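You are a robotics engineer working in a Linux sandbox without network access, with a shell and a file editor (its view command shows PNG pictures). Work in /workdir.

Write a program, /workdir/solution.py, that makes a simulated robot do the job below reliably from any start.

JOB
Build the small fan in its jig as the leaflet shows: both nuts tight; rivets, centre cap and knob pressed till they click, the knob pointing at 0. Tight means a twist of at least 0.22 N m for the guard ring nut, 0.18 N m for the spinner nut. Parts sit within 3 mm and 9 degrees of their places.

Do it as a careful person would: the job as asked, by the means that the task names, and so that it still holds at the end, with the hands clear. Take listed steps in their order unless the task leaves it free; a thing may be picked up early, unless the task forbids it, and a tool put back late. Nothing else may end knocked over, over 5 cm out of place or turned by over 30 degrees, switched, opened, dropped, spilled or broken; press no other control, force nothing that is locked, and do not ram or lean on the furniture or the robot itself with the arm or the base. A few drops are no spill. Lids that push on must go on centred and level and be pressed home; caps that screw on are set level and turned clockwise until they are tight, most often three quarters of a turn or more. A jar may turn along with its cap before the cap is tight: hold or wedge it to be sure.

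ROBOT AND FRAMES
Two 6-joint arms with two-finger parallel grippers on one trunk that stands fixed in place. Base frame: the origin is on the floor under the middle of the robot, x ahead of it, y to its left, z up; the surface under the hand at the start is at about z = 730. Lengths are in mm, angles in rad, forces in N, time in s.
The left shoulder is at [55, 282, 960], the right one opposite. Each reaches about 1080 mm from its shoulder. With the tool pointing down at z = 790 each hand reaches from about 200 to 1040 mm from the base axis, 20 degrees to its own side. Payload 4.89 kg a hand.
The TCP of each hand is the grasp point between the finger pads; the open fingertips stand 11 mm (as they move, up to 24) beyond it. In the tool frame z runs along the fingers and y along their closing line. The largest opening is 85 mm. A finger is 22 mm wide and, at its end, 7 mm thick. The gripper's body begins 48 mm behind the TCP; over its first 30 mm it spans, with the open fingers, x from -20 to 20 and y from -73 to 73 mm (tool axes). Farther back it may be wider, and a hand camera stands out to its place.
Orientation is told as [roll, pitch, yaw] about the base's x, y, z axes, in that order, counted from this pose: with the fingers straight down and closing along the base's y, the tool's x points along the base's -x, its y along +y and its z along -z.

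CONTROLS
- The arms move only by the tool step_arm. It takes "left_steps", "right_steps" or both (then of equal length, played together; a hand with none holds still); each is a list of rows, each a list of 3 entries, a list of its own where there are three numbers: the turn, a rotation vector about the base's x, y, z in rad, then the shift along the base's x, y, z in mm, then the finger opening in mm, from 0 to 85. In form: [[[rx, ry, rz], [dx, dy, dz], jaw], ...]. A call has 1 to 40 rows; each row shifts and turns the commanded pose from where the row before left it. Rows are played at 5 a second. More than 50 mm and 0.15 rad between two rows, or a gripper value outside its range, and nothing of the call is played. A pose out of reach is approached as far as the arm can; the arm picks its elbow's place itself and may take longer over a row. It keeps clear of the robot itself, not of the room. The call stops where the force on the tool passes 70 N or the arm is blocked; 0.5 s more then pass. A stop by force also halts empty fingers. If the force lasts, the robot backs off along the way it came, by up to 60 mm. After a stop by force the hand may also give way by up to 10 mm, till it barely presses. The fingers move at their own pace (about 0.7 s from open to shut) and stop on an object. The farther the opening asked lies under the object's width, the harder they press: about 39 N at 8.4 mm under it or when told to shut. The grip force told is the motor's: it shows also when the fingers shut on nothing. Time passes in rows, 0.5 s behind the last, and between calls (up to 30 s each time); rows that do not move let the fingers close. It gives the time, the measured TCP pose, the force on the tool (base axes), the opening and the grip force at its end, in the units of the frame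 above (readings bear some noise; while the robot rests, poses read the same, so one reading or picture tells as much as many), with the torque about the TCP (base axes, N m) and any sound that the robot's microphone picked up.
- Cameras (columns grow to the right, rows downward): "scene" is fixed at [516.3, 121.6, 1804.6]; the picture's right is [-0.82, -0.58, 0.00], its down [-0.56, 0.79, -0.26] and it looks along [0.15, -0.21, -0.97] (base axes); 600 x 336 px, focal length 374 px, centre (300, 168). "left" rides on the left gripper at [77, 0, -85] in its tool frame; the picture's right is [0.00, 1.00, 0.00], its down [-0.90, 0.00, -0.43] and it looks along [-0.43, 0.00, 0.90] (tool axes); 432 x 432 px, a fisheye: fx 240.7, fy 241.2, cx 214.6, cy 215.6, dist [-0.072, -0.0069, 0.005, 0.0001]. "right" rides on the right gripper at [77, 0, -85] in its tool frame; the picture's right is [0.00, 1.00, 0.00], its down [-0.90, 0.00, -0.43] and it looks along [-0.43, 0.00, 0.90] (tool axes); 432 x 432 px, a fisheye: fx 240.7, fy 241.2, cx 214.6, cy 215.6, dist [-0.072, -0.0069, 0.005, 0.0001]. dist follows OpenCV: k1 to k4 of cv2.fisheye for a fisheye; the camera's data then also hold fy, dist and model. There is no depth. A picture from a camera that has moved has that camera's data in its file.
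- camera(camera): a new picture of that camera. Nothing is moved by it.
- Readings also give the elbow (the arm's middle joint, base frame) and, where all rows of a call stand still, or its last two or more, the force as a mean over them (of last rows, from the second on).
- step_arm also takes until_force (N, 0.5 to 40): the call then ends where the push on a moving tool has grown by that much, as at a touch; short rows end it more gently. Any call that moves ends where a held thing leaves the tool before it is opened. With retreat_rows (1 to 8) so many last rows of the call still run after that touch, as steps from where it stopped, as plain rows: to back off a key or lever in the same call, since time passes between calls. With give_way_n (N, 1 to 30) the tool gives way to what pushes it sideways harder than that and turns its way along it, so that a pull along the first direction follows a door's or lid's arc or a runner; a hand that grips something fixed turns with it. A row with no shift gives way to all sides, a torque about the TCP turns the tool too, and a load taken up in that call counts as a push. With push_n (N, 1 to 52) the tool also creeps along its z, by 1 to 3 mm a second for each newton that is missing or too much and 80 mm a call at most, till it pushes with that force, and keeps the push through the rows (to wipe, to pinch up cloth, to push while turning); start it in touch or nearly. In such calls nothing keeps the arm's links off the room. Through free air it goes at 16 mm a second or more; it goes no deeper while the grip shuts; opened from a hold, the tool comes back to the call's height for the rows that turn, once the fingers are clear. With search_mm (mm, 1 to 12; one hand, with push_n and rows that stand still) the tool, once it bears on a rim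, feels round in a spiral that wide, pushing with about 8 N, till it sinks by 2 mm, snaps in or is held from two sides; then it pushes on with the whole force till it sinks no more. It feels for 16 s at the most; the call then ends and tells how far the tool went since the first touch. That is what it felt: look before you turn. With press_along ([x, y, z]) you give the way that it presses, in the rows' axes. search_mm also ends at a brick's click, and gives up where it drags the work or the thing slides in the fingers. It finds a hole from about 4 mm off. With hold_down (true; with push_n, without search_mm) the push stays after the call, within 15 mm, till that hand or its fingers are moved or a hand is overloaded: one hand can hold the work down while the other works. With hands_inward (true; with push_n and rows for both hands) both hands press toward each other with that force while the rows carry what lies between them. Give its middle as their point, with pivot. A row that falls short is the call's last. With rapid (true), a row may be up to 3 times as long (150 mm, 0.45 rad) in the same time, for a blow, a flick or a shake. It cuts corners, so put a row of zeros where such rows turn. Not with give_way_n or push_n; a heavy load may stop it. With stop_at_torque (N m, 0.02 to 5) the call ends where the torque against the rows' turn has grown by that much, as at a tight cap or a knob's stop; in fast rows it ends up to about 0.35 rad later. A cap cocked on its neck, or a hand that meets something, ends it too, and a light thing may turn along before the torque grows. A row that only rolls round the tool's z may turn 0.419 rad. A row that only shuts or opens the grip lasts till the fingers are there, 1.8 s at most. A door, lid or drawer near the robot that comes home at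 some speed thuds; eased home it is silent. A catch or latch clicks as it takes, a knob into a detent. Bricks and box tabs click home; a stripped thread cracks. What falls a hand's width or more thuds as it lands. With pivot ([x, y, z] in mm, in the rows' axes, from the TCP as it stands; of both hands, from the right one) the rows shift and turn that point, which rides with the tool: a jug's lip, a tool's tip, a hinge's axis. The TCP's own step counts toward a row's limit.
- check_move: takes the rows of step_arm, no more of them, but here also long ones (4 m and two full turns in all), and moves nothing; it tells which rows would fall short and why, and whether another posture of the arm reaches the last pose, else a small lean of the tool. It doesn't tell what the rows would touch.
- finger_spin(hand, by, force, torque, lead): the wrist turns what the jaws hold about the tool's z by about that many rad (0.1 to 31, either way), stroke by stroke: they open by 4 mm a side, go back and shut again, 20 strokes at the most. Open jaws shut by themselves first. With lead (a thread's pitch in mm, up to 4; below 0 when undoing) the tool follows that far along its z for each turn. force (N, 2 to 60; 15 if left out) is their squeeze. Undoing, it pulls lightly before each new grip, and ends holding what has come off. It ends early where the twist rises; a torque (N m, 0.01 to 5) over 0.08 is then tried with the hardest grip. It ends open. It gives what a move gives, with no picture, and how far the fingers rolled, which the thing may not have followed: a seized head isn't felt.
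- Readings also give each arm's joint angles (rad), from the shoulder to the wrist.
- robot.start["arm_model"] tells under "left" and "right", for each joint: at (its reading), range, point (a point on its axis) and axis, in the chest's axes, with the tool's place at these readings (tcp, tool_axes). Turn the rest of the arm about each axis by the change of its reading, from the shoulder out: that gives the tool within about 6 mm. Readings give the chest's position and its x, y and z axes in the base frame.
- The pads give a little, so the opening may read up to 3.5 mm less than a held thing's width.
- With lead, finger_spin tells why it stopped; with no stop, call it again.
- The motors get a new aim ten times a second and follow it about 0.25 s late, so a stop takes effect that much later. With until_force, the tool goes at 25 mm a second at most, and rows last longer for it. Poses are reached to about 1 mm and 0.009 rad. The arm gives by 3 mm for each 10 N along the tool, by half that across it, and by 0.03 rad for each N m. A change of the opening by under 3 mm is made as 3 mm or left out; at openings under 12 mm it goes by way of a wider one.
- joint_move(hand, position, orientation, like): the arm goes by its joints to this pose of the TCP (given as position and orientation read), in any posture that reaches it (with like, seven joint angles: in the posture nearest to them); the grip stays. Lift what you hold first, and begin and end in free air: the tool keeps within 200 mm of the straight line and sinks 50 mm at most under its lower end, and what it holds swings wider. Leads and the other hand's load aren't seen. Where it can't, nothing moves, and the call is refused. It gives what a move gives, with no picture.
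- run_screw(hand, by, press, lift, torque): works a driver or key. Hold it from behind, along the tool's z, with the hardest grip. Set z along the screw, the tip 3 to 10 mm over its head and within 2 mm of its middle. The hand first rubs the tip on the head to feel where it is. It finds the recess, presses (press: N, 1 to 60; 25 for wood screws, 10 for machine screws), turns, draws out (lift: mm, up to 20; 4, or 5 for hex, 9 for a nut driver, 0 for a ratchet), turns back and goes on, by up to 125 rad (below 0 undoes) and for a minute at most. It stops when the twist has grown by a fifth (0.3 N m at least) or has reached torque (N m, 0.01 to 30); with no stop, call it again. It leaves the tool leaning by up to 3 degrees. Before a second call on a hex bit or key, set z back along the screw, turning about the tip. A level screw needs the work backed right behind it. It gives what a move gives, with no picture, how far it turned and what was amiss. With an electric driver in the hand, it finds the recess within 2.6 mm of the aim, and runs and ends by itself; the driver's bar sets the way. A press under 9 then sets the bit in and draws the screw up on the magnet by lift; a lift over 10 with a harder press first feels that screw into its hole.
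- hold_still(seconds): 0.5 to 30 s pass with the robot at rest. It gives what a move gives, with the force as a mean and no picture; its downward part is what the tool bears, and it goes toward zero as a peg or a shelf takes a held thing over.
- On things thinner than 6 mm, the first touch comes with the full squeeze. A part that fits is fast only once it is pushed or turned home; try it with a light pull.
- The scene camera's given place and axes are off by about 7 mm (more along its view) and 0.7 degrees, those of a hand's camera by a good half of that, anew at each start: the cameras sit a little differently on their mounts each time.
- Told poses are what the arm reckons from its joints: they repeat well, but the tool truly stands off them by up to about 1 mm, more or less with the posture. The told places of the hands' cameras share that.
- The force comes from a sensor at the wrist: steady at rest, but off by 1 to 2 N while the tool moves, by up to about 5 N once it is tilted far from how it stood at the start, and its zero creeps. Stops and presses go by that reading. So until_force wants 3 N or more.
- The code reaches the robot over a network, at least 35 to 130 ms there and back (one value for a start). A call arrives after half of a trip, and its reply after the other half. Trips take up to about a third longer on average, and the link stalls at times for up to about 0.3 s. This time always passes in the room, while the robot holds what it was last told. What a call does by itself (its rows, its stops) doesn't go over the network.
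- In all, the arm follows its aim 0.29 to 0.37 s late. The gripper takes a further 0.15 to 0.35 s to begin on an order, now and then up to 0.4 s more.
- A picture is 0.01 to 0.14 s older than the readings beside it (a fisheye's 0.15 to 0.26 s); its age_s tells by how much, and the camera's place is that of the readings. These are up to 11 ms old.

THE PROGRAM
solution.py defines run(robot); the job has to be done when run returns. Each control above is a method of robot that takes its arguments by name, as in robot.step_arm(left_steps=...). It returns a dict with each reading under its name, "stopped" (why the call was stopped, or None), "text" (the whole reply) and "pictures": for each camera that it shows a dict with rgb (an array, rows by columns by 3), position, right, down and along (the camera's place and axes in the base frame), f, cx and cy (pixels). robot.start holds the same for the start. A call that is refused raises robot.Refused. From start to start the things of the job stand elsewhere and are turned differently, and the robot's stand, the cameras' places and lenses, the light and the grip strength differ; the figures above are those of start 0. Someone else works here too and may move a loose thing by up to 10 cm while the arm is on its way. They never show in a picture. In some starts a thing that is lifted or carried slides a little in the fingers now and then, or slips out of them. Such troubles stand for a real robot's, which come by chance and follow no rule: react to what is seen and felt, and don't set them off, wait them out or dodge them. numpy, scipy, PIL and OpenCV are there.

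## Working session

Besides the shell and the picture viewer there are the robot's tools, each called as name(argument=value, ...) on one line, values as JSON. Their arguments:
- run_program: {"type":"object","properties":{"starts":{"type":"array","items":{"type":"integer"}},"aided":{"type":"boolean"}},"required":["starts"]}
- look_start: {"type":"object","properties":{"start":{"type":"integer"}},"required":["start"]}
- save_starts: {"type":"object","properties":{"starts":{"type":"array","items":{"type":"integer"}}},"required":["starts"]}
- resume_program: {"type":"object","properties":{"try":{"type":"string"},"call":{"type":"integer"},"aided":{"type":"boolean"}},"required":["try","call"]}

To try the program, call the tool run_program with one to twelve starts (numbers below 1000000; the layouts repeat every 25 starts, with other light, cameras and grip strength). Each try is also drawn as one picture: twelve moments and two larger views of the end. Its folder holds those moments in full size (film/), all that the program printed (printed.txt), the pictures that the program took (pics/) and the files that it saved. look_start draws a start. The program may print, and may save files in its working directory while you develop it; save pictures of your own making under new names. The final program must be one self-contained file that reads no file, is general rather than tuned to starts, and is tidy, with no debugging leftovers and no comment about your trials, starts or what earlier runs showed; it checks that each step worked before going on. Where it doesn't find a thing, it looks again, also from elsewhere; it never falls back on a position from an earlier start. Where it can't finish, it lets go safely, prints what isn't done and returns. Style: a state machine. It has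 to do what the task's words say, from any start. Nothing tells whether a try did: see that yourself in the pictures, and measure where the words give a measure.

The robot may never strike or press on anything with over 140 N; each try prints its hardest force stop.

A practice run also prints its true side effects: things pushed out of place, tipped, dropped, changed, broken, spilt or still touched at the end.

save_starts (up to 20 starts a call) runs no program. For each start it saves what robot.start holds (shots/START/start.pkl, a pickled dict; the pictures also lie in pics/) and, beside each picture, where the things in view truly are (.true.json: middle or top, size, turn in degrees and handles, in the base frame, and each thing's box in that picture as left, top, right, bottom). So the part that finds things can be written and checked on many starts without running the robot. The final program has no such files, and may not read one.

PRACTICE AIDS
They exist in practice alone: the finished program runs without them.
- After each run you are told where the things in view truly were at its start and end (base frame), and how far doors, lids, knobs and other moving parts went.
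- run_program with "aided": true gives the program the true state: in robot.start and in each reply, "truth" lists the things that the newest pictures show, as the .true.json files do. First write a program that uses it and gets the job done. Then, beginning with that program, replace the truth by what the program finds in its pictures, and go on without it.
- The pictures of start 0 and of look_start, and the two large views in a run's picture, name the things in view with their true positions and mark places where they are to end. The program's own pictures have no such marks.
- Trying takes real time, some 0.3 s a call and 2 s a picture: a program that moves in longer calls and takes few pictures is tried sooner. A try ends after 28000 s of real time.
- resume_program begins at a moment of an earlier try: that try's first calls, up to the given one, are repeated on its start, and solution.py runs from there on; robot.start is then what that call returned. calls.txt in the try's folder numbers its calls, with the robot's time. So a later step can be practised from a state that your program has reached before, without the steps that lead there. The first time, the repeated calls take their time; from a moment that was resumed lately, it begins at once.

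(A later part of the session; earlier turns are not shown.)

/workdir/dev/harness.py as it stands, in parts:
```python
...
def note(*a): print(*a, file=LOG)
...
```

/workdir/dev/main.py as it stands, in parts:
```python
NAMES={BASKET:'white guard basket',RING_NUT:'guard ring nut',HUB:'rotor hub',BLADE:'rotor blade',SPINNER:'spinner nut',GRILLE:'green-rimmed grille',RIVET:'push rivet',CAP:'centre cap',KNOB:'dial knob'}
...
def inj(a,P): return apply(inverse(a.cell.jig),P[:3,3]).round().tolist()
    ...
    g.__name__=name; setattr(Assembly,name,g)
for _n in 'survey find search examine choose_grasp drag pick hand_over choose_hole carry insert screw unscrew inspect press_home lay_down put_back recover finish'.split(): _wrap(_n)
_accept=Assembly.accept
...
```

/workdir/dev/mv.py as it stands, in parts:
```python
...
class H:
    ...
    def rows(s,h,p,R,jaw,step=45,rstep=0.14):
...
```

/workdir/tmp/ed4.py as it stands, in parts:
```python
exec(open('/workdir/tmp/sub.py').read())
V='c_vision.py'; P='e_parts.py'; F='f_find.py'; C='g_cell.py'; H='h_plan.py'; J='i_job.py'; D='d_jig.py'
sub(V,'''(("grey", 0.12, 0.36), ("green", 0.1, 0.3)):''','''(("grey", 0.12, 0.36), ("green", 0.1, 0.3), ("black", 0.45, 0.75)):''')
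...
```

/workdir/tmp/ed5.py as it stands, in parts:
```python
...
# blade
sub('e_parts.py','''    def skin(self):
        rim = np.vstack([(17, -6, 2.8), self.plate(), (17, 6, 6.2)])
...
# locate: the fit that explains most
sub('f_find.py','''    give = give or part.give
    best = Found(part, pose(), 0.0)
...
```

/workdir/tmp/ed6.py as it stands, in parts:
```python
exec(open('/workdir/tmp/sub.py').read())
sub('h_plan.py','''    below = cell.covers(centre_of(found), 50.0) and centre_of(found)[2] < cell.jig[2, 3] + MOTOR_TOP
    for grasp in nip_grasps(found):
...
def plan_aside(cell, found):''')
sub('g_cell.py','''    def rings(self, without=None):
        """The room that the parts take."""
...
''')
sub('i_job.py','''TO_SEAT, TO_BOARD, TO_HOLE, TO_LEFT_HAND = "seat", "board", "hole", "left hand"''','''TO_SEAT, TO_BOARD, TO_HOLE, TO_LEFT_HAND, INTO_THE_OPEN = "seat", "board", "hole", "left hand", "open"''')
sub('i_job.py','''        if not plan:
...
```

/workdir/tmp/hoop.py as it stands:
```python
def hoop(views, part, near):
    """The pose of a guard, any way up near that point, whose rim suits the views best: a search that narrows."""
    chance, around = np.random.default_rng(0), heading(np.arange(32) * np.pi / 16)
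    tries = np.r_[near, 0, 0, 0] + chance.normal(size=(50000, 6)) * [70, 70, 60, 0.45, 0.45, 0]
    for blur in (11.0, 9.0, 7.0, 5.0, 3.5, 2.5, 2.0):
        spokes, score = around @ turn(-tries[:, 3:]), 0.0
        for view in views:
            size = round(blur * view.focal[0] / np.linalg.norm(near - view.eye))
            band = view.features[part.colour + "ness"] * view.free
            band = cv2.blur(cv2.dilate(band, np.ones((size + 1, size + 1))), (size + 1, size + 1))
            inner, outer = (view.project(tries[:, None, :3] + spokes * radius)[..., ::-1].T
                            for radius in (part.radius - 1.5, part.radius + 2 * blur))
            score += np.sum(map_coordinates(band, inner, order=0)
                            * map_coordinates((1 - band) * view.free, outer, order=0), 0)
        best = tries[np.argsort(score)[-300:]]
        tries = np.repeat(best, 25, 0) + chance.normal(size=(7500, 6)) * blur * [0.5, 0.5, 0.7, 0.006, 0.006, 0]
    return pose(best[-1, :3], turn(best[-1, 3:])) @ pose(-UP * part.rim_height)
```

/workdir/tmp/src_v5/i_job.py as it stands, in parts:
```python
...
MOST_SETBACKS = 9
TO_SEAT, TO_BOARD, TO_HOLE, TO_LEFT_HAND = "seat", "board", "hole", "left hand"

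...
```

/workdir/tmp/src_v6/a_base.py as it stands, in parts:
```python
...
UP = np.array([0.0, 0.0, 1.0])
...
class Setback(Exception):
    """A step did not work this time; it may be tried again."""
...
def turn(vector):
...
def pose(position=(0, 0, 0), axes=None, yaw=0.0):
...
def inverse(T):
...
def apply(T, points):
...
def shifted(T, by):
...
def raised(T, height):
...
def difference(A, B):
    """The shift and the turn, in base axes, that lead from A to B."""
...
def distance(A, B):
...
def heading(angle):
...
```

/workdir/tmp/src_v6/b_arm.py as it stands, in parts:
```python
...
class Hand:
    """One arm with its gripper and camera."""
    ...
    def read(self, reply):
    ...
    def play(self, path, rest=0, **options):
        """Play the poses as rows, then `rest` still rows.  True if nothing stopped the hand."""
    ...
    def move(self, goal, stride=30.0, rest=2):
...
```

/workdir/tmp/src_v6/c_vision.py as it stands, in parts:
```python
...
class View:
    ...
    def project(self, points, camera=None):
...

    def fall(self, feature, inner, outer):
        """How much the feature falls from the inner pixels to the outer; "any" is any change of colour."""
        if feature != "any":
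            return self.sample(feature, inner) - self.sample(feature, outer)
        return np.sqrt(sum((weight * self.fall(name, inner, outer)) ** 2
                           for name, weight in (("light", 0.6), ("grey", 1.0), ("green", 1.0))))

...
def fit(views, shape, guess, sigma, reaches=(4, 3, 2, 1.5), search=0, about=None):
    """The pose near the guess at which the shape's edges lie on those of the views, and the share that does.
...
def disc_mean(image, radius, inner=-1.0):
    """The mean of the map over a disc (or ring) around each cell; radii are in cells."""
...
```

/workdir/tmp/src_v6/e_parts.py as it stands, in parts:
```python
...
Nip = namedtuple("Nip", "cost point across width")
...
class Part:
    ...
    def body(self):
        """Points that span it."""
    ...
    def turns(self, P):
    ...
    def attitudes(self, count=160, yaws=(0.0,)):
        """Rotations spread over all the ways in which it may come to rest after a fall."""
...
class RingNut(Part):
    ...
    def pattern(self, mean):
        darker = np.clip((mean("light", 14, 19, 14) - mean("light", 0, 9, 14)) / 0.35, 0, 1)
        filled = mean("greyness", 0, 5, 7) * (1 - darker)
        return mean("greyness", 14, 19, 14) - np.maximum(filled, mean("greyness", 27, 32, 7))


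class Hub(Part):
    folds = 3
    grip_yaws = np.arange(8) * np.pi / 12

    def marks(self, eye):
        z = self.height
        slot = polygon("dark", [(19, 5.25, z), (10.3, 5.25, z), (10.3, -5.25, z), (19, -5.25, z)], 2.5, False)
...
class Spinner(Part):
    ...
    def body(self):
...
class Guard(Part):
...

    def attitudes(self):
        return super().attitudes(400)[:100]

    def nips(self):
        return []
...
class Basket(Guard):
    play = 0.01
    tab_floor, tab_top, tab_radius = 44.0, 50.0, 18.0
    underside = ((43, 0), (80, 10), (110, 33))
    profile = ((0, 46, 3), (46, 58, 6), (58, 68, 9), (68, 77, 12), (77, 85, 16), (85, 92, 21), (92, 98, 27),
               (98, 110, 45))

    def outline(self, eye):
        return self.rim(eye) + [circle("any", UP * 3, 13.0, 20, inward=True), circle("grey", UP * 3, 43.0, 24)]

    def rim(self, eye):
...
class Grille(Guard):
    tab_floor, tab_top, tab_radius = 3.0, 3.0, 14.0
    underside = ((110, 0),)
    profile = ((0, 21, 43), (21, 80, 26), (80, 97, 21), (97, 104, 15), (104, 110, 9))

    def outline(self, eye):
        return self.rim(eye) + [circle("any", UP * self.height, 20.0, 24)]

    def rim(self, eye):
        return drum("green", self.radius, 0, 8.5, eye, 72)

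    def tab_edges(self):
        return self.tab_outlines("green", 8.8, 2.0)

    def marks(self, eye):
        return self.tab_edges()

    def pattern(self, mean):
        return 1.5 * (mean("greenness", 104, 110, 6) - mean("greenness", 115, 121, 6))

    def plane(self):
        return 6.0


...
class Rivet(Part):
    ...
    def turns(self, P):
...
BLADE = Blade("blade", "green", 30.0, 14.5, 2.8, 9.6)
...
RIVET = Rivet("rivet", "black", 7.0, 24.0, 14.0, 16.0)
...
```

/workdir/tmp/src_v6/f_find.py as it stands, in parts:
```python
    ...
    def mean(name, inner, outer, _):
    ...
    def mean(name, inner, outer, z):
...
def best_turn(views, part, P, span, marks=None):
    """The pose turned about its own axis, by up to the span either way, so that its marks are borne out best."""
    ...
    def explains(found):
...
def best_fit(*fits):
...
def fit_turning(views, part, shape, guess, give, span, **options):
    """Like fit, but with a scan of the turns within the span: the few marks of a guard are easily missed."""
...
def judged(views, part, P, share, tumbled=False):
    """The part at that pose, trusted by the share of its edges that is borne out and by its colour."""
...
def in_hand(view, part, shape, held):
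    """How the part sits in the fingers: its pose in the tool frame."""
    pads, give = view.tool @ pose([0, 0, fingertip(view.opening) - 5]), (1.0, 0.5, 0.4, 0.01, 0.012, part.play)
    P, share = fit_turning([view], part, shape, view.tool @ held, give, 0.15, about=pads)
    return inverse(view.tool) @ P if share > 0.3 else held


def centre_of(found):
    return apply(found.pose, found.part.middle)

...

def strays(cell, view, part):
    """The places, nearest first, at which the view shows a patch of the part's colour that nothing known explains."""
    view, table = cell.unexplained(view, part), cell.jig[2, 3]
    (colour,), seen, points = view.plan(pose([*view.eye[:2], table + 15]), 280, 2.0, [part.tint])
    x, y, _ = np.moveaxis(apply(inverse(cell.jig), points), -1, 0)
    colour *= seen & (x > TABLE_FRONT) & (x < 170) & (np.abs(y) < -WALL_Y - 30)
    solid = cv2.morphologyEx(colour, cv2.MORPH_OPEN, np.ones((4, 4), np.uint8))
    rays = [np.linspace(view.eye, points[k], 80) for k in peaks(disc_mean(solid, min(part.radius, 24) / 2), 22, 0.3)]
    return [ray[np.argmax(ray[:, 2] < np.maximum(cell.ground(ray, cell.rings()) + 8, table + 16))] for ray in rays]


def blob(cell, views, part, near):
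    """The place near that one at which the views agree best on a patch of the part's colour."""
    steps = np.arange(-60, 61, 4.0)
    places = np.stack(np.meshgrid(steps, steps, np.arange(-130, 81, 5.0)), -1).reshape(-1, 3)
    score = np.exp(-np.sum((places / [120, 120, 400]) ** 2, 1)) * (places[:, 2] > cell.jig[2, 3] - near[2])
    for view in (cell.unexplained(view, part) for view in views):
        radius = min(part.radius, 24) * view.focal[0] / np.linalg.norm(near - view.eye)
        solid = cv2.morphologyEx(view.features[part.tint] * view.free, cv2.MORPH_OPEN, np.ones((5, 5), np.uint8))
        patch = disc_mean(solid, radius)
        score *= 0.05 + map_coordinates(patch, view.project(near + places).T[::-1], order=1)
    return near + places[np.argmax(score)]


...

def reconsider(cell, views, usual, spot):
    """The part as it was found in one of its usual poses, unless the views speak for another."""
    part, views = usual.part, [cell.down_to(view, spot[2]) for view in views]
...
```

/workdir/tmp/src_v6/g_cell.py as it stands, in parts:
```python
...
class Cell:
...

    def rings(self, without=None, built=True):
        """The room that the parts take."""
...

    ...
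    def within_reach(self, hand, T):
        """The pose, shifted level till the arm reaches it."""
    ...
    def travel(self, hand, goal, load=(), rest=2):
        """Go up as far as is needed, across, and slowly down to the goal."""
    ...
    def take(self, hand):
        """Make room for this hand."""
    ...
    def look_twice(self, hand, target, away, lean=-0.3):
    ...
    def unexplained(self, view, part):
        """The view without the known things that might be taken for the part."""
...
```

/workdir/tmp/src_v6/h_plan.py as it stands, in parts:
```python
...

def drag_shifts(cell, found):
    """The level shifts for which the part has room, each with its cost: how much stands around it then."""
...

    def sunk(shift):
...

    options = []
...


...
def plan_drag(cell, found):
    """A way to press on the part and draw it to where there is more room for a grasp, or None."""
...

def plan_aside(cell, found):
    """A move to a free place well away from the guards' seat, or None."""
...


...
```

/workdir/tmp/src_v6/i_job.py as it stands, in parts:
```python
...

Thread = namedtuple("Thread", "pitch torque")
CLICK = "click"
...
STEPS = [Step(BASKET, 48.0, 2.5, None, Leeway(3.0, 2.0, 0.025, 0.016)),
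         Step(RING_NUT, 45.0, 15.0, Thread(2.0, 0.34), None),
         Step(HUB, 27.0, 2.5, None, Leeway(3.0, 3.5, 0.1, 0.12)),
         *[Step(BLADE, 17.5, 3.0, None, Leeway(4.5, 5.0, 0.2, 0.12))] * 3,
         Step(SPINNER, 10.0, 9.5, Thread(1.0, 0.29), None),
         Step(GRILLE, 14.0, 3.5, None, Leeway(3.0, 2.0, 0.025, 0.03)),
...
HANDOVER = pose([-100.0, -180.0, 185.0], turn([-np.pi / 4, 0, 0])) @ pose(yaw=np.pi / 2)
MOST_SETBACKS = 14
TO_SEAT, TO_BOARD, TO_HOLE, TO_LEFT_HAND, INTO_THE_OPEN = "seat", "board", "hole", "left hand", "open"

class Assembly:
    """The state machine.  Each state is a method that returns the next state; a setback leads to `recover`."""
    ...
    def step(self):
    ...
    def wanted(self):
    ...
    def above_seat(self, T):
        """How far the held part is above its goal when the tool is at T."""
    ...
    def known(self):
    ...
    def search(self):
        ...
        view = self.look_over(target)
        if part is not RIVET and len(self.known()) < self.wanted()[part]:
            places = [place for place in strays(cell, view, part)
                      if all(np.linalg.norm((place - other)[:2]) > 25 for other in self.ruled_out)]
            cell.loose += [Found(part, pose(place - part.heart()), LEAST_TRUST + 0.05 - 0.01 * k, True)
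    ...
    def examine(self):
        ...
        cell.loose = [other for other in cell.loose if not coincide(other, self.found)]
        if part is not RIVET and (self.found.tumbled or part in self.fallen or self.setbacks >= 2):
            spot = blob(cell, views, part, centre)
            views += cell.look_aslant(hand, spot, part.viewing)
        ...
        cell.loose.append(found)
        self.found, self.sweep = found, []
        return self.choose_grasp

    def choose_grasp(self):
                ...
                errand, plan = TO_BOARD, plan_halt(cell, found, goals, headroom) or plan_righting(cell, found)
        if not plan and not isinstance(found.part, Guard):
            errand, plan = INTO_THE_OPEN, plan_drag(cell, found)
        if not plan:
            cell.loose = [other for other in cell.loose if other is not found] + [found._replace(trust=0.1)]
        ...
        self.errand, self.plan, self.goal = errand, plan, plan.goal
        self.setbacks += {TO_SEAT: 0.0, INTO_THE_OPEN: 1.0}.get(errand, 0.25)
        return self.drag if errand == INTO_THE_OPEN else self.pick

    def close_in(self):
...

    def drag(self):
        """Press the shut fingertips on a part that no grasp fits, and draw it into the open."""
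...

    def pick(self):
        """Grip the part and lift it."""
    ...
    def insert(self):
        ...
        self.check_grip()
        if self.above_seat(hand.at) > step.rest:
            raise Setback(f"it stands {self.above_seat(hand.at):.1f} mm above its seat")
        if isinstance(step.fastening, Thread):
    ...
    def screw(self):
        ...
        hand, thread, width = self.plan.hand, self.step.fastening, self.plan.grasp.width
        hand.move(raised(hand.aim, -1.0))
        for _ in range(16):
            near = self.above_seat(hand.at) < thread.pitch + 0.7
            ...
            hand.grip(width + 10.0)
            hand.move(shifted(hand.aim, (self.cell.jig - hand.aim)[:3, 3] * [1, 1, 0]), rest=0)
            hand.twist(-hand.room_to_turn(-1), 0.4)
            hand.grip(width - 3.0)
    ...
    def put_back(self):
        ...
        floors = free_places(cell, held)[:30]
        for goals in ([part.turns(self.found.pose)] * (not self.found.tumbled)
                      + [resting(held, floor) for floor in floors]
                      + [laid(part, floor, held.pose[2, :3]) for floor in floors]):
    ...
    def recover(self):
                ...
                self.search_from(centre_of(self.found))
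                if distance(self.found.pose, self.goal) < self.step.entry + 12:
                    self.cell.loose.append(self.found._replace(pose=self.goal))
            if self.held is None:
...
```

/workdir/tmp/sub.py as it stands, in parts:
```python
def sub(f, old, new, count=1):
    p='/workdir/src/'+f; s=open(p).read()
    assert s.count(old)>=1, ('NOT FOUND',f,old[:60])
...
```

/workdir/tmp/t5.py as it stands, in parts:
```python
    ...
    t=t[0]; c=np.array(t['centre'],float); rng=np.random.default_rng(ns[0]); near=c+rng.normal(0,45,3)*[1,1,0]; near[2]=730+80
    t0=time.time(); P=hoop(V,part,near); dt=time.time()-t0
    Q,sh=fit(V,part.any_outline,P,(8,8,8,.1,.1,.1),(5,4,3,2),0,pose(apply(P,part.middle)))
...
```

```bash
cd /workdir && cat > tmp/ed7.py <<'E'
exec(open('/workdir/tmp/sub.py').read())
def cut(f,a,b):
    p='/workdir/src/'+f; s=open(p).read(); i=s.index(a); j=s.index(b,i); open(p,'w').write(s[:i]+s[j:])
# ---- no drag
cut('h_plan.py','def drag_shifts(','def plan_aside(')
cut('i_job.py','    def drag(self):','    def pick(self):')
sub('i_job.py','''TO_SEAT, TO_BOARD, TO_HOLE, TO_LEFT_HAND, INTO_THE_OPEN = "seat", "board", "hole", "left hand", "open"''','''TO_SEAT, TO_BOARD, TO_HOLE, TO_LEFT_HAND = "seat", "board", "hole", "left hand"''')
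sub('i_job.py','''        if not plan and not isinstance(found.part, Guard):
            errand, plan = INTO_THE_OPEN, plan_drag(cell, found)
''','')
sub('i_job.py','''        self.setbacks += {TO_SEAT: 0.0, INTO_THE_OPEN: 1.0}.get(errand, 0.25)
        return self.drag if errand == INTO_THE_OPEN else self.pick
''','''        self.setbacks += 0.25 * (errand != TO_SEAT)
        return self.pick
''')
sub('g_cell.py','''    def rings(self, without=None, built=True):''','''    def rings(self, without=None, built=True):''')
# ---- the ring nut by its wall
sub('e_parts.py','''        return mean("greyness", 14, 19, 14) - np.maximum(filled, mean("greyness", 27, 32, 7))
''','''        return mean("greyness", 14, 19, 14) - np.maximum(filled, mean("greyness", 27, 32, 7))

    def skin(self):
        return np.vstack([super().skin(), super().skin() * [0.6, 0.6, 1]])

    def nips(self):
        return super().nips() + [Nip(0.8, line * 16.0 + UP * z, line, 11.0)
                                 for line in heading(np.arange(12) * np.pi / 6) for z in (2.0, 12.0)]
''')
# ---- guards by their rims
sub('e_parts.py','''    def attitudes(self):
        return super().attitudes(400)[:100]

''','')
sub('e_parts.py','''    tab_floor, tab_top, tab_radius = 44.0, 50.0, 18.0''','''    rim_height, tab_floor, tab_top, tab_radius = 44.0, 44.0, 50.0, 18.0''')
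sub('e_parts.py','''    tab_floor, tab_top, tab_radius = 3.0, 3.0, 14.0''','''    rim_height, tab_floor, tab_top, tab_radius = 5.0, 3.0, 3.0, 14.0''')
sub('f_find.py','''def strays(cell, view, part):
    """The places, nearest first, at which the view shows a patch of the part's colour that nothing known explains."""
    view, table = cell.unexplained(view, part), cell.jig[2, 3]
''','''def hoop(views, part, near):
    """The pose of a guard, at any tilt near that point, that suits the views best: a search that narrows."""
    chance, around = np.random.default_rng(0), heading(np.arange(32) * np.pi / 16)
    tries = np.r_[near, 0, 0, 0] + chance.normal(size=(50000, 6)) * [70, 70, 60, 0.45, 0.45, 0]
    for blur in (11.0, 9.0, 7.0, 5.0, 3.5, 2.5, 2.0):
        rim = around * (part.radius - 1.5), around * (part.radius + 2 * blur)
        heart = around[::4] * 0.8 * part.profile[0][1] + part.heart() - UP * part.rim_height
        inner, outer, heart = (tries[:, None, :3] + points @ turn(-tries[:, 3:]) for points in (*rim, heart))
        score = 0.0
        for view in views:
            size = (1 + round(blur * view.focal[0] / np.linalg.norm(near - view.eye)),) * 2
            band = cv2.blur(cv2.dilate(view.features[part.colour + "ness"] * view.free, np.ones(size)), size)
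            solid = cv2.blur(cv2.erode(view.features[part.tint] * view.free, np.ones((3, 3))), size)
            score += np.mean(view.read(band, inner) * view.read((1 - band) * view.free, outer), 1)
            score += 0.3 * np.mean(view.read(solid, heart), 1)
        best = tries[np.argsort(score)[-300:]]
        tries = np.repeat(best, 25, 0) + chance.normal(size=(7500, 6)) * blur * [0.5, 0.5, 0.7, 0.006, 0.006, 0]
    return pose(best[-1, :3], turn(best[-1, 3:])) @ pose(-UP * part.rim_height)


def strays(cell, view, part):
    """The places, nearest first, at which the view shows a patch of the part's colour that nothing known explains."""
    view, table = cell.unexplained(view, part), cell.jig[2, 3]
''')
sub('c_vision.py','''    def fall(self, feature, inner, outer):''','''    def read(self, image, points):
        """The values of an image of this view's size where the points are seen."""
        return map_coordinates(image, np.moveaxis(self.project(points), -1, 0)[::-1], order=1)

    def fall(self, feature, inner, outer):''')
sub('f_find.py','''        patch = disc_mean(solid, radius)
        score *= 0.05 + map_coordinates(patch, view.project(near + places).T[::-1], order=1)
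''','''        score *= 0.05 + view.read(disc_mean(solid, radius), near + places)
''')
sub('f_find.py','''def reconsider(cell, views, usual, spot):''','''def locate_guard(views, part, near):
    """The pose of a guard that lies near that point at any tilt."""
    P = hoop(views, part, near)
    P, _ = fit(views, part.outline, P, (6, 6, 6, 0.06, 0.06, 0.01), (5, 4, 3), about=pose(apply(P, part.middle)))
    P = best_turn(views, part, P, np.pi / part.folds)
    return judged(views, part, *fit(views, part.shape, P, (3, 3, 3, 0.03, 0.03, 0.1), (3, 2, 1.5)), True)


def reconsider(cell, views, usual, spot):''')
sub('f_find.py','''    P, share = fit_turning([view], part, shape, view.tool @ held, give, 0.15, about=pads)
    return inverse(view.tool) @ P if share > 0.3 else held
''','''    P, share = fit_turning([view], part, shape, view.tool @ held, give, 0.15, about=pads)
    if share < 0.4 and isinstance(part, Guard):
        P, share = best_fit((P, share), *(fit_turning([view], part, shape, raised(view.tool @ held, -slid), give,
                                                      0.15, about=pads) for slid in (3.0, 6.0, 9.0)))
    return inverse(view.tool) @ P if share > 0.3 else held
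''')
# ---- job
sub('i_job.py','''Thread = namedtuple("Thread", "pitch torque")''','''Thread = namedtuple("Thread", "pitch length torque")''')
sub('i_job.py','Thread(2.0, 0.34)','Thread(2.0, 12.6, 0.34)')
sub('i_job.py','Thread(1.0, 0.29)','Thread(1.0, 6.7, 0.29)')
sub('i_job.py','''MOST_SETBACKS = 14
''','''SLIDE = 5.5          # how far a small part may slide down in the fingers unseen
MOST_SETBACKS = 14
''')
sub('i_job.py','''        if self.above_seat(hand.at) > step.rest:
            raise''','''        if self.above_seat(hand.at) > step.rest + SLIDE * (not isinstance(step.part, (Guard, Rivet))):
            raise''')
sub('i_job.py','''        hand.move(raised(hand.aim, -1.0))
        for _ in range(16):''','''        slid = self.above_seat(hand.at) - thread.length
        hand.move(raised(hand.aim, -1.0))
        for stroke in range(16):''')
sub('i_job.py','''            hand.move(shifted(hand.aim, (self.cell.jig - hand.aim)[:3, 3] * [1, 1, 0]), rest=0)
''','''            lower = UP * slid * (stroke == 0 and slid > -3.0)
            hand.move(shifted(hand.aim, (self.cell.jig - hand.aim)[:3, 3] * [1, 1, 0] - lower), rest=0)
''')
sub('i_job.py','''        for goals in ([part.turns(self.found.pose)] * (not self.found.tumbled)
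''','''        for goals in ([part.turns(self.found.pose)] * (part in (BLADE, RIVET) and not self.found.tumbled)
''')
sub('i_job.py','''        if part is not RIVET and len(self.known()) < self.wanted()[part]:
            places = [place for place in strays(cell, view, part)
                      if all(''','''        if isinstance(part, Guard) and not self.known():
            found = locate_guard([view], part, target + UP * 60)
            cell.loose += [found] * (found.trust > 0.25 and found.pose[2, 3] > cell.jig[2, 3] - 60)
        elif part is not RIVET and len(self.known()) < self.wanted()[part]:
            places = [place for place in strays(cell, view, part)
                      if all(''')
sub('i_job.py','''        if part is not RIVET and (self.found.tumbled or part in self.fallen or self.setbacks >= 2):
            spot''','''        doubtful = self.found.tumbled or part in self.fallen or self.setbacks >= 2
        if doubtful and isinstance(part, Guard):
            spot = centre_of(locate_guard(views, part, centre))
            if np.linalg.norm(spot - centre) > 40 and spot[2] > cell.jig[2, 3]:
                views = cell.look_twice(hand, spot, part.viewing)
            found = max(found, locate_guard(views, part, spot), key=lambda found: found.trust)
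        elif doubtful and part is not RIVET:
            spot''')
sub('i_job.py','''        self.found, self.sweep = found, []
''','''        self.found, self.sweep, cell.unseen = found, [], 0.0
''')
sub('i_job.py','''                if distance(self.found.pose, self.goal) < self.step.entry + 12:
''','''                if isinstance(self.found.part, Guard):
                    self.cell.unseen = 250.0
                    self.cell.loose.append(self.found._replace(pose=raised(self.found.pose, -40.0), tumbled=True))
                elif distance(self.found.pose, self.goal) < self.step.entry + 12:
''')
E
python3 tmp/ed7.py && sed -i 's/ drag pick / pick /' dev/main.py && ./build.sh && sed -i 's/^if .hoop. not in.*/if 0:/; s/P=hoop(V,part,near); dt/P=hoop(V,part,near); F=locate_guard(V,part,near); dt/; s/^    Q,sh=fit.*/    Q,sh=F.pose,F.trust/' tmp/t5.py && python3 tmp/t5.py
```

```text
built 2485 lines
029_start324 [288] grille 1.8s err [-66.  10. -31.] tilt 52 0 fit [-63.   9. -34.] 51 0.46
029_start324 [290, 292] grille 2.9s err [ 1. -0.  1.] tilt 0 0 fit [0. 0. 0.] 0 0.63
029_start324 [299, 301] grille 3.1s err [-1.  1.  1.] tilt 1 0 fit [ 1. -0. -1.] 1 0.58
029_start324 [310] grille 1.5s err [ -84.   58. -155.] tilt 63 0 fit [ -85.   60. -153.] 65 0.29
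029_start324 [313] grille 1.5s err [ -85.   -7. -154.] tilt 64 0 fit [ -86.  -12. -149.] 67 0.27
025_start134 [77, 79] basket 3.0s err [-1. -1. -0.] tilt 25 26 fit [ 0. -1. -0.] 25 0.62
025_start134 [81, 83, 85] basket 4.4s err [ -95. -188.  -15.] tilt 40 26 fit [ -94. -191.  -11.] 40 0.12
025_start134 [73] basket 1.9s err [-2. -2. -9.] tilt 26 29 fit [-0.  1.  0.] 30 0.57
025_start135 [55] basket 1.7s err [-3. -1. -7.] tilt 27 31 fit [-1. -0. -1.] 31 0.60
025_start135 [57, 59] basket 3.3s err [-12.   6.  -2.] tilt 22 0 fit [-6.  5. -3.] 18 0.26
026_start210 [55] basket 1.6s err [-1. -1. -1.] tilt 1 0 fit [ 0. -1.  0.] 1 0.80
026_start210 [57, 59] basket 3.2s err [0. 1. 1.] tilt 2 0 fit [-0. -0. -0.] 0 0.86
029_start310 [57] basket 1.6s err [-0. -2. -1.] tilt 4 0 fit [0. 0. 0.] 0 0.86
029_start310 [59, 61] basket 2.9s err [-1. -1.  0.] tilt 1 0 fit [0. 0. 0.] 0 0.78
029_start322 [324] grille 2.1s err [-1.  1.  4.] tilt 1 0 fit [-1.  1.  2.] 1 1.00
029_start322 [326, 328] grille 3.0s err [-0.  1.  3.] tilt 1 0 fit [-1.  2.  1.] 0 1.00
```

```bash
cd /workdir && cat > dev/e13.py <<'E'

# ---- the real job with repeated drops injected into the carries, and slides into the picks
import random
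DROPS={}; SLIDES={}; STOP=14
def _key(self): return [k for k in 'basket nut hub blade spinner grille rivet cap knob'.split() if k in self.step.part.name][-1]
def drop_travel(a, share):
    hand=a.plan.hand; cell=a.cell; part=a.found.part; rows=[]; cell.take(hand)
    hand.glide=lambda path,rest=2: rows.extend(path)
    try: cell.travel(hand, cell.within_reach(hand, raised(a.goal @ inverse(a.held), a.step.entry+5)), apply(a.held, part.body()))
    finally: del hand.glide
    k=int(round(2+share*(len(rows)-4))); out=[]; wide=min(85.0,a.plan.grasp.width+14)
    for j,T in enumerate(rows[:k+2]):
        shift,rot=difference(hand.aim,T); out.append([rot.round(3).tolist(),shift.round(1).tolist(),0.0 if j<k-2 else wide]); hand.aim=T
    hand.read(a.robot.step_arm(**{hand.name+'_steps':out})); hand.aim=hand.at; hand.jaw=wide; hand.play([],rest=3); hand.grip(0)
    return '%d/%d'%(k,len(rows))
_carry=Assembly.carry
def carry(self):
    done=self.__dict__.setdefault('injected2',{}); n=len(self.cell.built); j=done.get(n,0); rng=random.Random(int(self.cell.jig[0,3]*1000)+n*100+j+SEED)
    if rng.random()<DROPS.get(_key(self),0)-j and not self.misfits:
        done[n]=j+1; k=drop_travel(self,rng.uniform(*SHARE)); self.robot.camera(camera='scene'); self.setbacks=0.0
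        L=[(apply(inverse(self.cell.jig),t['centre']).round().tolist(),t['tilt']) for t in self.robot.truth if t['name']==NAMES[self.step.part]]
        note('DROP',self.step.part.name,'row',k,'n',self.robot.n,'hand',inj(self,self.plan.hand.at),L); raise Setback('injected drop')
    if not self.misfits: done[n]=99
    return _carry(self)
Assembly.carry=carry
SEED=0; SHARE=(0.25,1.0)
_grip=Hand.grip
def grip(self,opening):
    f=sys._getframe(1)
    if f.f_code.co_name=='pick' and opening==0:
        a=f.f_locals['self']; rng=random.Random(self.robot.n+int(a.cell.jig[0,3]*1000))
        if a.errand==TO_SEAT and rng.random()<SLIDES.get(_key(a),0):
            by=rng.uniform(3,5); self.move(raised(self.aim,by)); note('DROP slid',a.step.part.name,'%.1f'%by)
    _grip(self,opening)
Hand.grip=grip
_a2=Assembly.accept
def accept(self):
    r=_a2(self); return self.finish if len(self.cell.built)>=STOP else r
Assembly.accept=accept
_s2=Assembly.search
def search(self):
    self.looks=getattr(self,'looks',{}); k=(len(self.cell.built),getattr(self,'injected2',{}).get(len(self.cell.built))); self.looks[k]=self.looks.get(k,0)+1
    return self.finish if self.looks[k]>14 else _s2(self)
Assembly.search=search
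E
echo "DROPS=dict(blade=0.6,spinner=0.6,grille=3); SLIDES=dict(nut=.5,hub=.5,spinner=.4); STOP=8" > dev/p.py; ./build.sh dev/e13.py dev/p.py
```

```text
built 2646 lines
```

run_program(starts=[401,402,404,408,411,414,415,418], aided=true)

```text
start 401: the program ran to its end; ended at 1198 s after 392 calls; force stops 0; side effects: none; picture: runs/030_start401/film.png
truly, at the start (base frame, mm): white guard basket middle [803.0, 232.0, 764.0], turned 86.0 degrees; rotor hub middle [567.0, 163.0, 748.0], turned 50.0 degrees; rotor blade middle [594.0, -114.0, 752.0], turned 0.0 degrees; rotor blade middle [594.0, -192.0, 752.0], turned 0.0 degrees; rotor blade middle [594.0, -270.0, 752.0], turned 0.0 degrees; green-rimmed grille middle [788.0, -365.0, 760.0], turned 103.0 degrees; guard ring nut middle [598.0, 92.0, 746.0], turned -90.0 degrees; spinner nut middle [598.0, 237.0, 749.0], turned -90.0 degrees; push rivet middle [573.0, -343.0, 753.0], turned -90.0 degrees; push rivet middle [618.0, -343.0, 753.0], turned -90.0 degrees; push rivet middle [546.0, -385.0, 746.0], turned 11.0 degrees; push rivet middle [618.0, -386.0, 753.0], turned -90.0 degrees; centre cap middle [630.0, 333.0, 747.0], turned -13.0 degrees; dial knob middle [569.0, 301.0, 747.0], turned -77.0 degrees; small fan body middle [684.0, -8.0, 800.0], turned -90.0 degrees; fan jig board middle [713.0, -8.0, 792.0], turned -90.0 degrees
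truly, at the end (base frame, mm): white guard basket middle [767.0, -8.0, 839.0], turned 91.0 degrees; rotor hub middle [767.0, -8.0, 844.0], turned 31.0 degrees; rotor blade middle [638.0, -141.0, 748.0], turned -56.0 degrees; rotor blade middle [819.0, -8.0, 839.0], turned 1.0 degrees; rotor blade middle [741.0, 37.0, 840.0], turned 121.0 degrees; green-rimmed grille middle [788.0, -365.0, 760.0], turned 103.0 degrees; guard ring nut middle [767.0, -8.0, 824.0], turned -65.0 degrees; spinner nut middle [598.0, 237.0, 749.0], turned -90.0 degrees; push rivet middle [573.0, -343.0, 753.0], turned -90.0 degrees; push rivet middle [618.0, -343.0, 753.0], turned -90.0 degrees; push rivet middle [546.0, -384.0, 746.0], turned 91.0 degrees; push rivet middle [618.0, -386.0, 753.0], turned -90.0 degrees; centre cap middle [630.0, 333.0, 747.0], turned -13.0 degrees; dial knob middle [569.0, 301.0, 747.0], turned -77.0 degrees
blade: injected drop
blade: no grasp fits
blade: no grasp fits
blade: no grasp fits
blade: no grasp fits
blade: no grasp fits
blade: no grasp fits
blade: no grasp fits
blade: no grasp fits
blade: no grasp fits
blade: no grasp fits
blade: no grasp fits
blade: no grasp fits
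blade: no grasp fits
blade: no grasp fits
Not done: blade, spinner nut, grille, rivet, rivet, rivet, rivet, centre cap, knob

start 402: the program ran to its end; ended at 3430 s after 1273 calls; force stops 0; side effects: none; picture: runs/030_start402/film.png
truly, at the start (base frame, mm): white guard basket middle [930.0, 333.0, 764.0], turned 180.0 degrees; rotor hub middle [698.0, 167.0, 748.0], turned -90.0 degrees; rotor blade middle [694.0, -114.0, 752.0], turned 0.0 degrees; rotor blade middle [694.0, -192.0, 752.0], turned 0.0 degrees; rotor blade middle [694.0, -270.0, 752.0], turned 0.0 degrees; green-rimmed grille middle [893.0, -348.0, 760.0], turned -86.0 degrees; guard ring nut middle [698.0, 92.0, 746.0], turned -90.0 degrees; spinner nut middle [631.0, 320.0, 746.0], turned 129.0 degrees; push rivet middle [673.0, -343.0, 753.0], turned -90.0 degrees; push rivet middle [722.0, -320.0, 746.0], turned 85.0 degrees; push rivet middle [630.0, -375.0, 737.0], turned 128.0 degrees; push rivet middle [718.0, -386.0, 753.0], turned -90.0 degrees; centre cap middle [676.0, 395.0, 746.0], turned -179.0 degrees; dial knob middle [748.0, 321.0, 747.0], turned -59.0 degrees; small fan body middle [784.0, -8.0, 800.0], turned -90.0 degrees; fan jig board middle [813.0, -8.0, 792.0], turned -90.0 degrees
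truly, at the end (base frame, mm): white guard basket middle [869.0, -8.0, 839.0], turned -179.0 degrees; rotor hub middle [868.0, -8.0, 844.0], turned -89.0 degrees; rotor blade middle [818.0, 168.0, 743.0], turned -178.0 degrees; rotor blade middle [842.0, -53.0, 839.0], turned -119.0 degrees; rotor blade middle [920.0, -7.0, 840.0], turned 1.0 degrees; green-rimmed grille middle [893.0, -348.0, 760.0], turned -86.0 degrees; guard ring nut middle [868.0, -7.0, 824.0], turned 148.0 degrees; spinner nut middle [631.0, 320.0, 746.0], turned 128.0 degrees; push rivet middle [673.0, -343.0, 753.0], turned -90.0 degrees; push rivet middle [722.0, -320.0, 746.0], turned 85.0 degrees; push rivet middle [630.0, -375.0, 737.0], turned 128.0 degrees; push rivet middle [718.0, -386.0, 753.0], turned -90.0 degrees; centre cap middle [676.0, 396.0, 746.0], turned -179.0 degrees; dial knob middle [748.0, 321.0, 747.0], turned -59.0 degrees
guard ring nut: the fingers are 0.0 mm apart, not on the part
blade: injected drop
blade: the right hand was held up: stopped in row 5 (right hand): the held thing left the tool; the commanded pose is now the measured one
blade: injected drop
blade: the left hand was held up: stopped in row 8 (left hand): the held thing left the tool; the commanded pose is now the measured one
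blade: the left hand was held up: stopped in row 8 (left hand): the held thing left the tool; the commanded pose is now the measured one
Not done: blade, spinner nut, grille, rivet, rivet, rivet, rivet, centre cap, knob

start 404: the program ran to its end; ended at 1445 s after 509 calls; force stops 0; side effects: none; picture: runs/030_start404/film.png
truly, at the start (base frame, mm): white guard basket middle [861.0, 269.0, 764.0], turned -86.0 degrees; rotor hub middle [681.0, 171.0, 748.0], turned -26.0 degrees; rotor blade middle [644.0, -114.0, 752.0], turned 0.0 degrees; rotor blade middle [644.0, -192.0, 752.0], turned 0.0 degrees; rotor blade middle [644.0, -270.0, 752.0], turned 0.0 degrees; green-rimmed grille middle [838.0, -271.0, 760.0], turned -94.0 degrees; guard ring nut middle [610.0, 168.0, 746.0], turned 96.0 degrees; spinner nut middle [648.0, 237.0, 749.0], turned -90.0 degrees; push rivet middle [623.0, -343.0, 753.0], turned -90.0 degrees; push rivet middle [668.0, -343.0, 753.0], turned -90.0 degrees; push rivet middle [638.0, -419.0, 737.0], turned -60.0 degrees; push rivet middle [668.0, -386.0, 753.0], turned -90.0 degrees; centre cap middle [659.0, 396.0, 746.0], turned -145.0 degrees; dial knob middle [648.0, 297.0, 747.0], turned -65.0 degrees; small fan body middle [734.0, -8.0, 800.0], turned -90.0 degrees; fan jig board middle [763.0, -8.0, 792.0], turned -90.0 degrees
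truly, at the end (base frame, mm): white guard basket middle [829.0, 3.0, 839.0], turned -90.0 degrees; rotor hub middle [872.0, -39.0, 845.0], turned -29.0 degrees; rotor blade middle [778.0, -18.0, 830.0], turned -89.0 degrees; rotor blade middle [825.0, -15.0, 845.0], turned 149.0 degrees; rotor blade middle [899.0, -49.0, 889.0], turned -24.0 degrees; green-rimmed grille middle [848.0, -258.0, 760.0], turned -94.0 degrees; guard ring nut middle [829.0, 3.0, 824.0], turned 51.0 degrees; spinner nut middle [655.0, 249.0, 749.0], turned -90.0 degrees; push rivet middle [633.0, -331.0, 753.0], turned -90.0 degrees; push rivet middle [678.0, -331.0, 753.0], turned -90.0 degrees; push rivet middle [638.0, -419.0, 737.0], turned -60.0 degrees; push rivet middle [678.0, -374.0, 753.0], turned -90.0 degrees; centre cap middle [665.0, 409.0, 746.0], turned -144.0 degrees; dial knob middle [654.0, 309.0, 747.0], turned -65.0 degrees
blade: injected drop
blade: injected drop
blade: it cannot be seen in its seat
blade: the right hand was held up: stopped in row 5 (right hand): the held thing left the tool; the commanded pose is now the measured one
blade: the fingers are 4.4 mm apart, not on the part
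blade: the left hand was held up: stopped in row 16 (left hand): the held thing left the tool; the commanded pose is now the measured one
blade: no grasp fits
blade: no grasp fits
blade: no grasp fits
blade: no grasp fits
blade: no grasp fits
blade: no grasp fits
blade: no grasp fits
blade: no grasp fits
blade: no grasp fits
Not done: blade, spinner nut, grille, rivet, rivet, rivet, rivet, centre cap, knob

start 408: the program ran to its end; ended at 3050 s after 1378 calls; force stops 0; side effects: none; picture: runs/030_start408/film.png
truly, at the start (base frame, mm): white guard basket middle [718.0, 162.0, 764.0], turned -90.0 degrees; rotor hub middle [484.0, 141.0, 746.0], turned 176.0 degrees; rotor blade middle [544.0, -213.0, 752.0], turned 0.0 degrees; rotor blade middle [544.0, -291.0, 752.0], turned 0.0 degrees; rotor blade middle [544.0, -369.0, 752.0], turned 0.0 degrees; green-rimmed grille middle [743.0, -434.0, 760.0], turned 174.0 degrees; guard ring nut middle [564.0, 72.0, 746.0], turned 130.0 degrees; spinner nut middle [548.0, 137.0, 749.0], turned -90.0 degrees; push rivet middle [523.0, -443.0, 753.0], turned -90.0 degrees; push rivet middle [568.0, -443.0, 753.0], turned -90.0 degrees; push rivet middle [482.0, -475.0, 738.0], turned -102.0 degrees; push rivet middle [568.0, -486.0, 753.0], turned -90.0 degrees; centre cap middle [500.0, 294.0, 744.0], turned -72.0 degrees; dial knob middle [574.0, 196.0, 747.0], turned 170.0 degrees; small fan body middle [634.0, -108.0, 800.0], turned -90.0 degrees; fan jig board middle [663.0, -108.0, 792.0], turned -90.0 degrees
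truly, at the end (base frame, mm): white guard basket middle [720.0, -109.0, 839.0], turned -88.0 degrees; rotor hub middle [719.0, -109.0, 844.0], turned 150.0 degrees; rotor blade middle [771.0, -110.0, 840.0], turned 0.0 degrees; rotor blade middle [694.0, -63.0, 840.0], turned 120.0 degrees; rotor blade middle [693.0, -154.0, 840.0], turned -120.0 degrees; green-rimmed grille middle [743.0, -434.0, 760.0], turned 174.0 degrees; guard ring nut middle [720.0, -108.0, 824.0], turned 100.0 degrees; spinner nut middle [644.0, 61.0, 749.0], turned -99.0 degrees; push rivet middle [523.0, -443.0, 753.0], turned -90.0 degrees; push rivet middle [568.0, -443.0, 753.0], turned -90.0 degrees; push rivet middle [481.0, -475.0, 737.0], turned -105.0 degrees; push rivet middle [568.0, -486.0, 753.0], turned -90.0 degrees; centre cap middle [500.0, 295.0, 744.0], turned -72.0 degrees; dial knob middle [574.0, 196.0, 747.0], turned 170.0 degrees
spinner nut: injected drop
Not done: spinner nut, grille, rivet, rivet, rivet, rivet, centre cap, knob

start 411: the program ran to its end; ended at 1527 s after 512 calls; force stops 0; side effects: none; picture: runs/030_start411/film.png
truly, at the start (base frame, mm): white guard basket middle [836.0, 365.0, 764.0], turned -69.0 degrees; rotor hub middle [595.0, 155.0, 748.0], turned 133.0 degrees; rotor blade middle [644.0, -114.0, 752.0], turned 0.0 degrees; rotor blade middle [644.0, -192.0, 752.0], turned 0.0 degrees; rotor blade middle [644.0, -270.0, 752.0], turned 0.0 degrees; green-rimmed grille middle [818.0, -278.0, 760.0], turned -90.0 degrees; guard ring nut middle [760.0, -126.0, 746.0], turned -7.0 degrees; spinner nut middle [586.0, 235.0, 747.0], turned 58.0 degrees; push rivet middle [623.0, -343.0, 753.0],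 turned -90.0 degrees; push rivet middle [661.0, -320.0, 746.0], turned 89.0 degrees; push rivet middle [589.0, -381.0, 740.0], turned -164.0 degrees; push rivet middle [668.0, -386.0, 753.0], turned -90.0 degrees; centre cap middle [621.0, 368.0, 747.0], turned 56.0 degrees; dial knob middle [648.0, 297.0, 747.0], turned -65.0 degrees; small fan body middle [734.0, -8.0, 800.0], turned -90.0 degrees; fan jig board middle [763.0, -8.0, 792.0], turned -90.0 degrees
truly, at the end (base frame, mm): white guard basket middle [818.0, -6.0, 839.0], turned -89.0 degrees; rotor hub middle [818.0, -7.0, 844.0], turned 151.0 degrees; rotor blade middle [792.0, 38.0, 839.0], turned 121.0 degrees; rotor blade middle [702.0, -59.0, 765.0], turned 76.0 degrees; rotor blade middle [792.0, -52.0, 840.0], turned -119.0 degrees; green-rimmed grille middle [818.0, -278.0, 760.0], turned -90.0 degrees; guard ring nut middle [818.0, -7.0, 824.0], turned -74.0 degrees; spinner nut middle [586.0, 236.0, 747.0], turned 59.0 degrees; push rivet middle [623.0, -343.0, 753.0], turned -90.0 degrees; push rivet middle [661.0, -320.0, 746.0], turned 89.0 degrees; push rivet middle [588.0, -381.0, 740.0], turned -160.0 degrees; push rivet middle [668.0, -386.0, 753.0], turned -90.0 degrees; centre cap middle [621.0, 368.0, 747.0], turned 56.0 degrees; dial knob middle [648.0, 297.0, 747.0], turned -65.0 degrees
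blade: injected drop
blade: injected drop
blade: no grasp fits
blade: there is no room for the right hand
blade: the fingers met something on the way down
blade: no grasp fits
blade: it is no longer where it was
blade: the fingers met something on the way down
blade: the fingers met something on the way down
blade: the fingers met something on the way down
blade: it is no longer where it was
blade: it is no longer where it was
blade: it is no longer where it was
blade: it is no longer where it was
Not done: blade, spinner nut, grille, rivet, rivet, rivet, rivet, centre cap, knob

start 414: the program ran to its end; ended at 2337 s after 873 calls; force stops 0; side effects: none; picture: runs/030_start414/film.png
truly, at the start (base frame, mm): white guard basket middle [785.0, 243.0, 764.0], turned -170.0 degrees; rotor hub middle [567.0, 165.0, 748.0], turned 163.0 degrees; rotor blade middle [594.0, -114.0, 752.0], turned 0.0 degrees; rotor blade middle [594.0, -192.0, 752.0], turned 0.0 degrees; rotor blade middle [594.0, -270.0, 752.0], turned 0.0 degrees; green-rimmed grille middle [768.0, -278.0, 760.0], turned -90.0 degrees; guard ring nut middle [565.0, 94.0, 746.0], turned -74.0 degrees; spinner nut middle [598.0, 237.0, 749.0], turned -90.0 degrees; push rivet middle [573.0, -343.0, 753.0], turned -90.0 degrees; push rivet middle [618.0, -343.0, 753.0], turned -90.0 degrees; push rivet middle [570.0, -419.0, 742.0], turned -59.0 degrees; push rivet middle [618.0, -386.0, 753.0], turned -90.0 degrees; centre cap middle [598.0, 357.0, 747.0], turned -90.0 degrees; dial knob middle [598.0, 297.0, 747.0], turned -65.0 degrees; small fan body middle [684.0, -8.0, 800.0], turned -90.0 degrees; fan jig board middle [713.0, -8.0, 792.0], turned -90.0 degrees
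truly, at the end (base frame, mm): white guard basket middle [769.0, -10.0, 839.0], turned -179.0 degrees; rotor hub middle [769.0, -10.0, 844.0], turned 149.0 degrees; rotor blade middle [821.0, -11.0, 839.0], turned -1.0 degrees; rotor blade middle [704.0, -134.0, 748.0], turned -8.0 degrees; rotor blade middle [591.0, 88.0, 748.0], turned -171.0 degrees; green-rimmed grille middle [768.0, -278.0, 760.0], turned -90.0 degrees; guard ring nut middle [769.0, -10.0, 824.0], turned -71.0 degrees; spinner nut middle [598.0, 237.0, 749.0], turned -90.0 degrees; push rivet middle [573.0, -343.0, 753.0], turned -90.0 degrees; push rivet middle [618.0, -343.0, 753.0], turned -90.0 degrees; push rivet middle [570.0, -419.0, 742.0], turned -59.0 degrees; push rivet middle [618.0, -386.0, 753.0], turned -90.0 degrees; centre cap middle [598.0, 357.0, 747.0], turned -90.0 degrees; dial knob middle [598.0, 297.0, 747.0], turned -65.0 degrees
blade: injected drop
blade: the right hand was held up: stopped in row 5 (right hand): the held thing left the tool; the commanded pose is now the measured one
blade: no grasp fits
blade: injected drop
blade: no grasp fits
blade: the fingers are 25.6 mm apart, not on the part
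blade: the fingers are 29.2 mm apart, not on the part
blade: the fingers are 29.6 mm apart, not on the part
blade: the fingers are 34.0 mm apart, not on the part
blade: the fingers are 33.6 mm apart, not on the part
blade: the fingers met something on the way down
Not done: blade, blade, spinner nut, grille, rivet, rivet, rivet, rivet, centre cap, knob

start 415: the program ran to its end; ended at 989 s after 352 calls; force stops 0; side effects: none; picture: runs/030_start415/film.png
truly, at the start (base frame, mm): white guard basket middle [892.0, 288.0, 764.0], turned -177.0 degrees; rotor hub middle [698.0, 167.0, 748.0], turned -90.0 degrees; rotor blade middle [694.0, -113.0, 752.0], turned 0.0 degrees; rotor blade middle [694.0, -191.0, 752.0], turned 0.0 degrees; rotor blade middle [694.0, -269.0, 752.0], turned 0.0 degrees; green-rimmed grille middle [903.0, -371.0, 759.0], turned 164.0 degrees; guard ring nut middle [729.0, 103.0, 746.0], turned -103.0 degrees; spinner nut middle [634.0, 308.0, 747.0], turned 93.0 degrees; push rivet middle [676.0, -318.0, 746.0], turned -176.0 degrees; push rivet middle [718.0, -343.0, 753.0], turned -90.0 degrees; push rivet middle [673.0, -386.0, 753.0], turned -90.0 degrees; push rivet middle [718.0, -386.0, 753.0], turned -90.0 degrees; centre cap middle [722.0, 336.0, 747.0], turned 11.0 degrees; dial knob middle [709.0, 238.0, 747.0], turned 137.0 degrees; small fan body middle [784.0, -8.0, 800.0], turned -90.0 degrees
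truly, at the end (base frame, mm): white guard basket middle [868.0, -8.0, 839.0], turned 179.0 degrees; rotor hub middle [868.0, -9.0, 844.0], turned -90.0 degrees; rotor blade middle [821.0, -45.0, 843.0], turned -27.0 degrees; rotor blade middle [843.0, 37.0, 839.0], turned 120.0 degrees; rotor blade middle [842.0, -54.0, 840.0], turned -120.0 degrees; green-rimmed grille middle [903.0, -371.0, 759.0], turned 164.0 degrees; guard ring nut middle [868.0, -9.0, 824.0], turned -132.0 degrees; spinner nut middle [634.0, 308.0, 747.0], turned 93.0 degrees; push rivet middle [676.0, -317.0, 746.0], turned 104.0 degrees; push rivet middle [718.0, -343.0, 753.0], turned -90.0 degrees; push rivet middle [673.0, -386.0, 753.0], turned -90.0 degrees; push rivet middle [718.0, -386.0, 753.0], turned -90.0 degrees; centre cap middle [722.0, 336.0, 747.0], turned 11.0 degrees; dial knob middle [709.0, 238.0, 747.0], turned 137.0 degrees
blade: injected drop
blade: injected drop
blade: it is not in sight
Not done: blade, spinner nut, grille, rivet, rivet, rivet, rivet, centre cap, knob

start 418: the program ran to its end; ended at 1675 s after 671 calls; force stops 0; side effects: none; picture: runs/030_start418/film.png
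truly, at the start (base frame, mm): white guard basket middle [718.0, 212.0, 764.0], turned -90.0 degrees; rotor hub middle [576.0, 56.0, 748.0], turned -42.0 degrees; rotor blade middle [544.0, -164.0, 752.0], turned 0.0 degrees; rotor blade middle [544.0, -242.0, 752.0], turned 0.0 degrees; rotor blade middle [544.0, -320.0, 752.0], turned 0.0 degrees; green-rimmed grille middle [718.0, -328.0, 760.0], turned -90.0 degrees; guard ring nut middle [489.0, 30.0, 745.0], turned 82.0 degrees; spinner nut middle [494.0, 185.0, 749.0], turned -151.0 degrees; push rivet middle [458.0, -397.0, 737.0], turned 47.0 degrees; push rivet middle [582.0, -372.0, 746.0], turned -35.0 degrees; push rivet middle [508.0, -455.0, 746.0], turned 148.0 degrees; push rivet middle [568.0, -436.0, 753.0], turned -90.0 degrees; centre cap middle [560.0, 331.0, 747.0], turned -132.0 degrees; dial knob middle [548.0, 247.0, 747.0], turned -65.0 degrees; small fan body middle [634.0, -58.0, 800.0], turned -90.0 degrees; fan jig board middle [663.0, -58.0, 792.0], turned -90.0 degrees
truly, at the end (base frame, mm): white guard basket middle [719.0, -55.0, 839.0], turned -88.0 degrees; rotor hub middle [727.0, -26.0, 841.0], turned 159.0 degrees; rotor blade middle [544.0, -164.0, 752.0], turned 0.0 degrees; rotor blade middle [768.0, -56.0, 833.0], turned 4.0 degrees; rotor blade middle [544.0, -320.0, 752.0], turned 0.0 degrees; green-rimmed grille middle [718.0, -328.0, 760.0], turned -90.0 degrees; guard ring nut middle [718.0, -55.0, 824.0], turned 54.0 degrees; spinner nut middle [494.0, 185.0, 749.0], turned -151.0 degrees; push rivet middle [458.0, -397.0, 737.0], turned 47.0 degrees; push rivet middle [582.0, -371.0, 746.0], turned 47.0 degrees; push rivet middle [508.0, -454.0, 746.0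], turned 66.0 degrees; push rivet middle [568.0, -436.0, 753.0], turned -90.0 degrees; centre cap middle [560.0, 331.0, 747.0], turned -132.0 degrees; dial knob middle [548.0, 247.0, 747.0], turned -65.0 degrees
blade: injected drop
blade: it does not sit true in its seat
blade: it does not sit true in its seat
blade: it does not sit true in its seat
blade: it does not sit true in its seat
blade: it does not sit true in its seat
blade: the fingers met something on the way down
blade: it does not sit true in its seat
blade: it does not sit true in its seat
blade: the fingers met something on the way down
blade: it does not sit true in its seat
blade: it does not sit true in its seat
blade: it does not sit true in its seat
Not done: blade, blade, blade, spinner nut, grille, rivet, rivet, rivet, rivet, centre cap, knob
```

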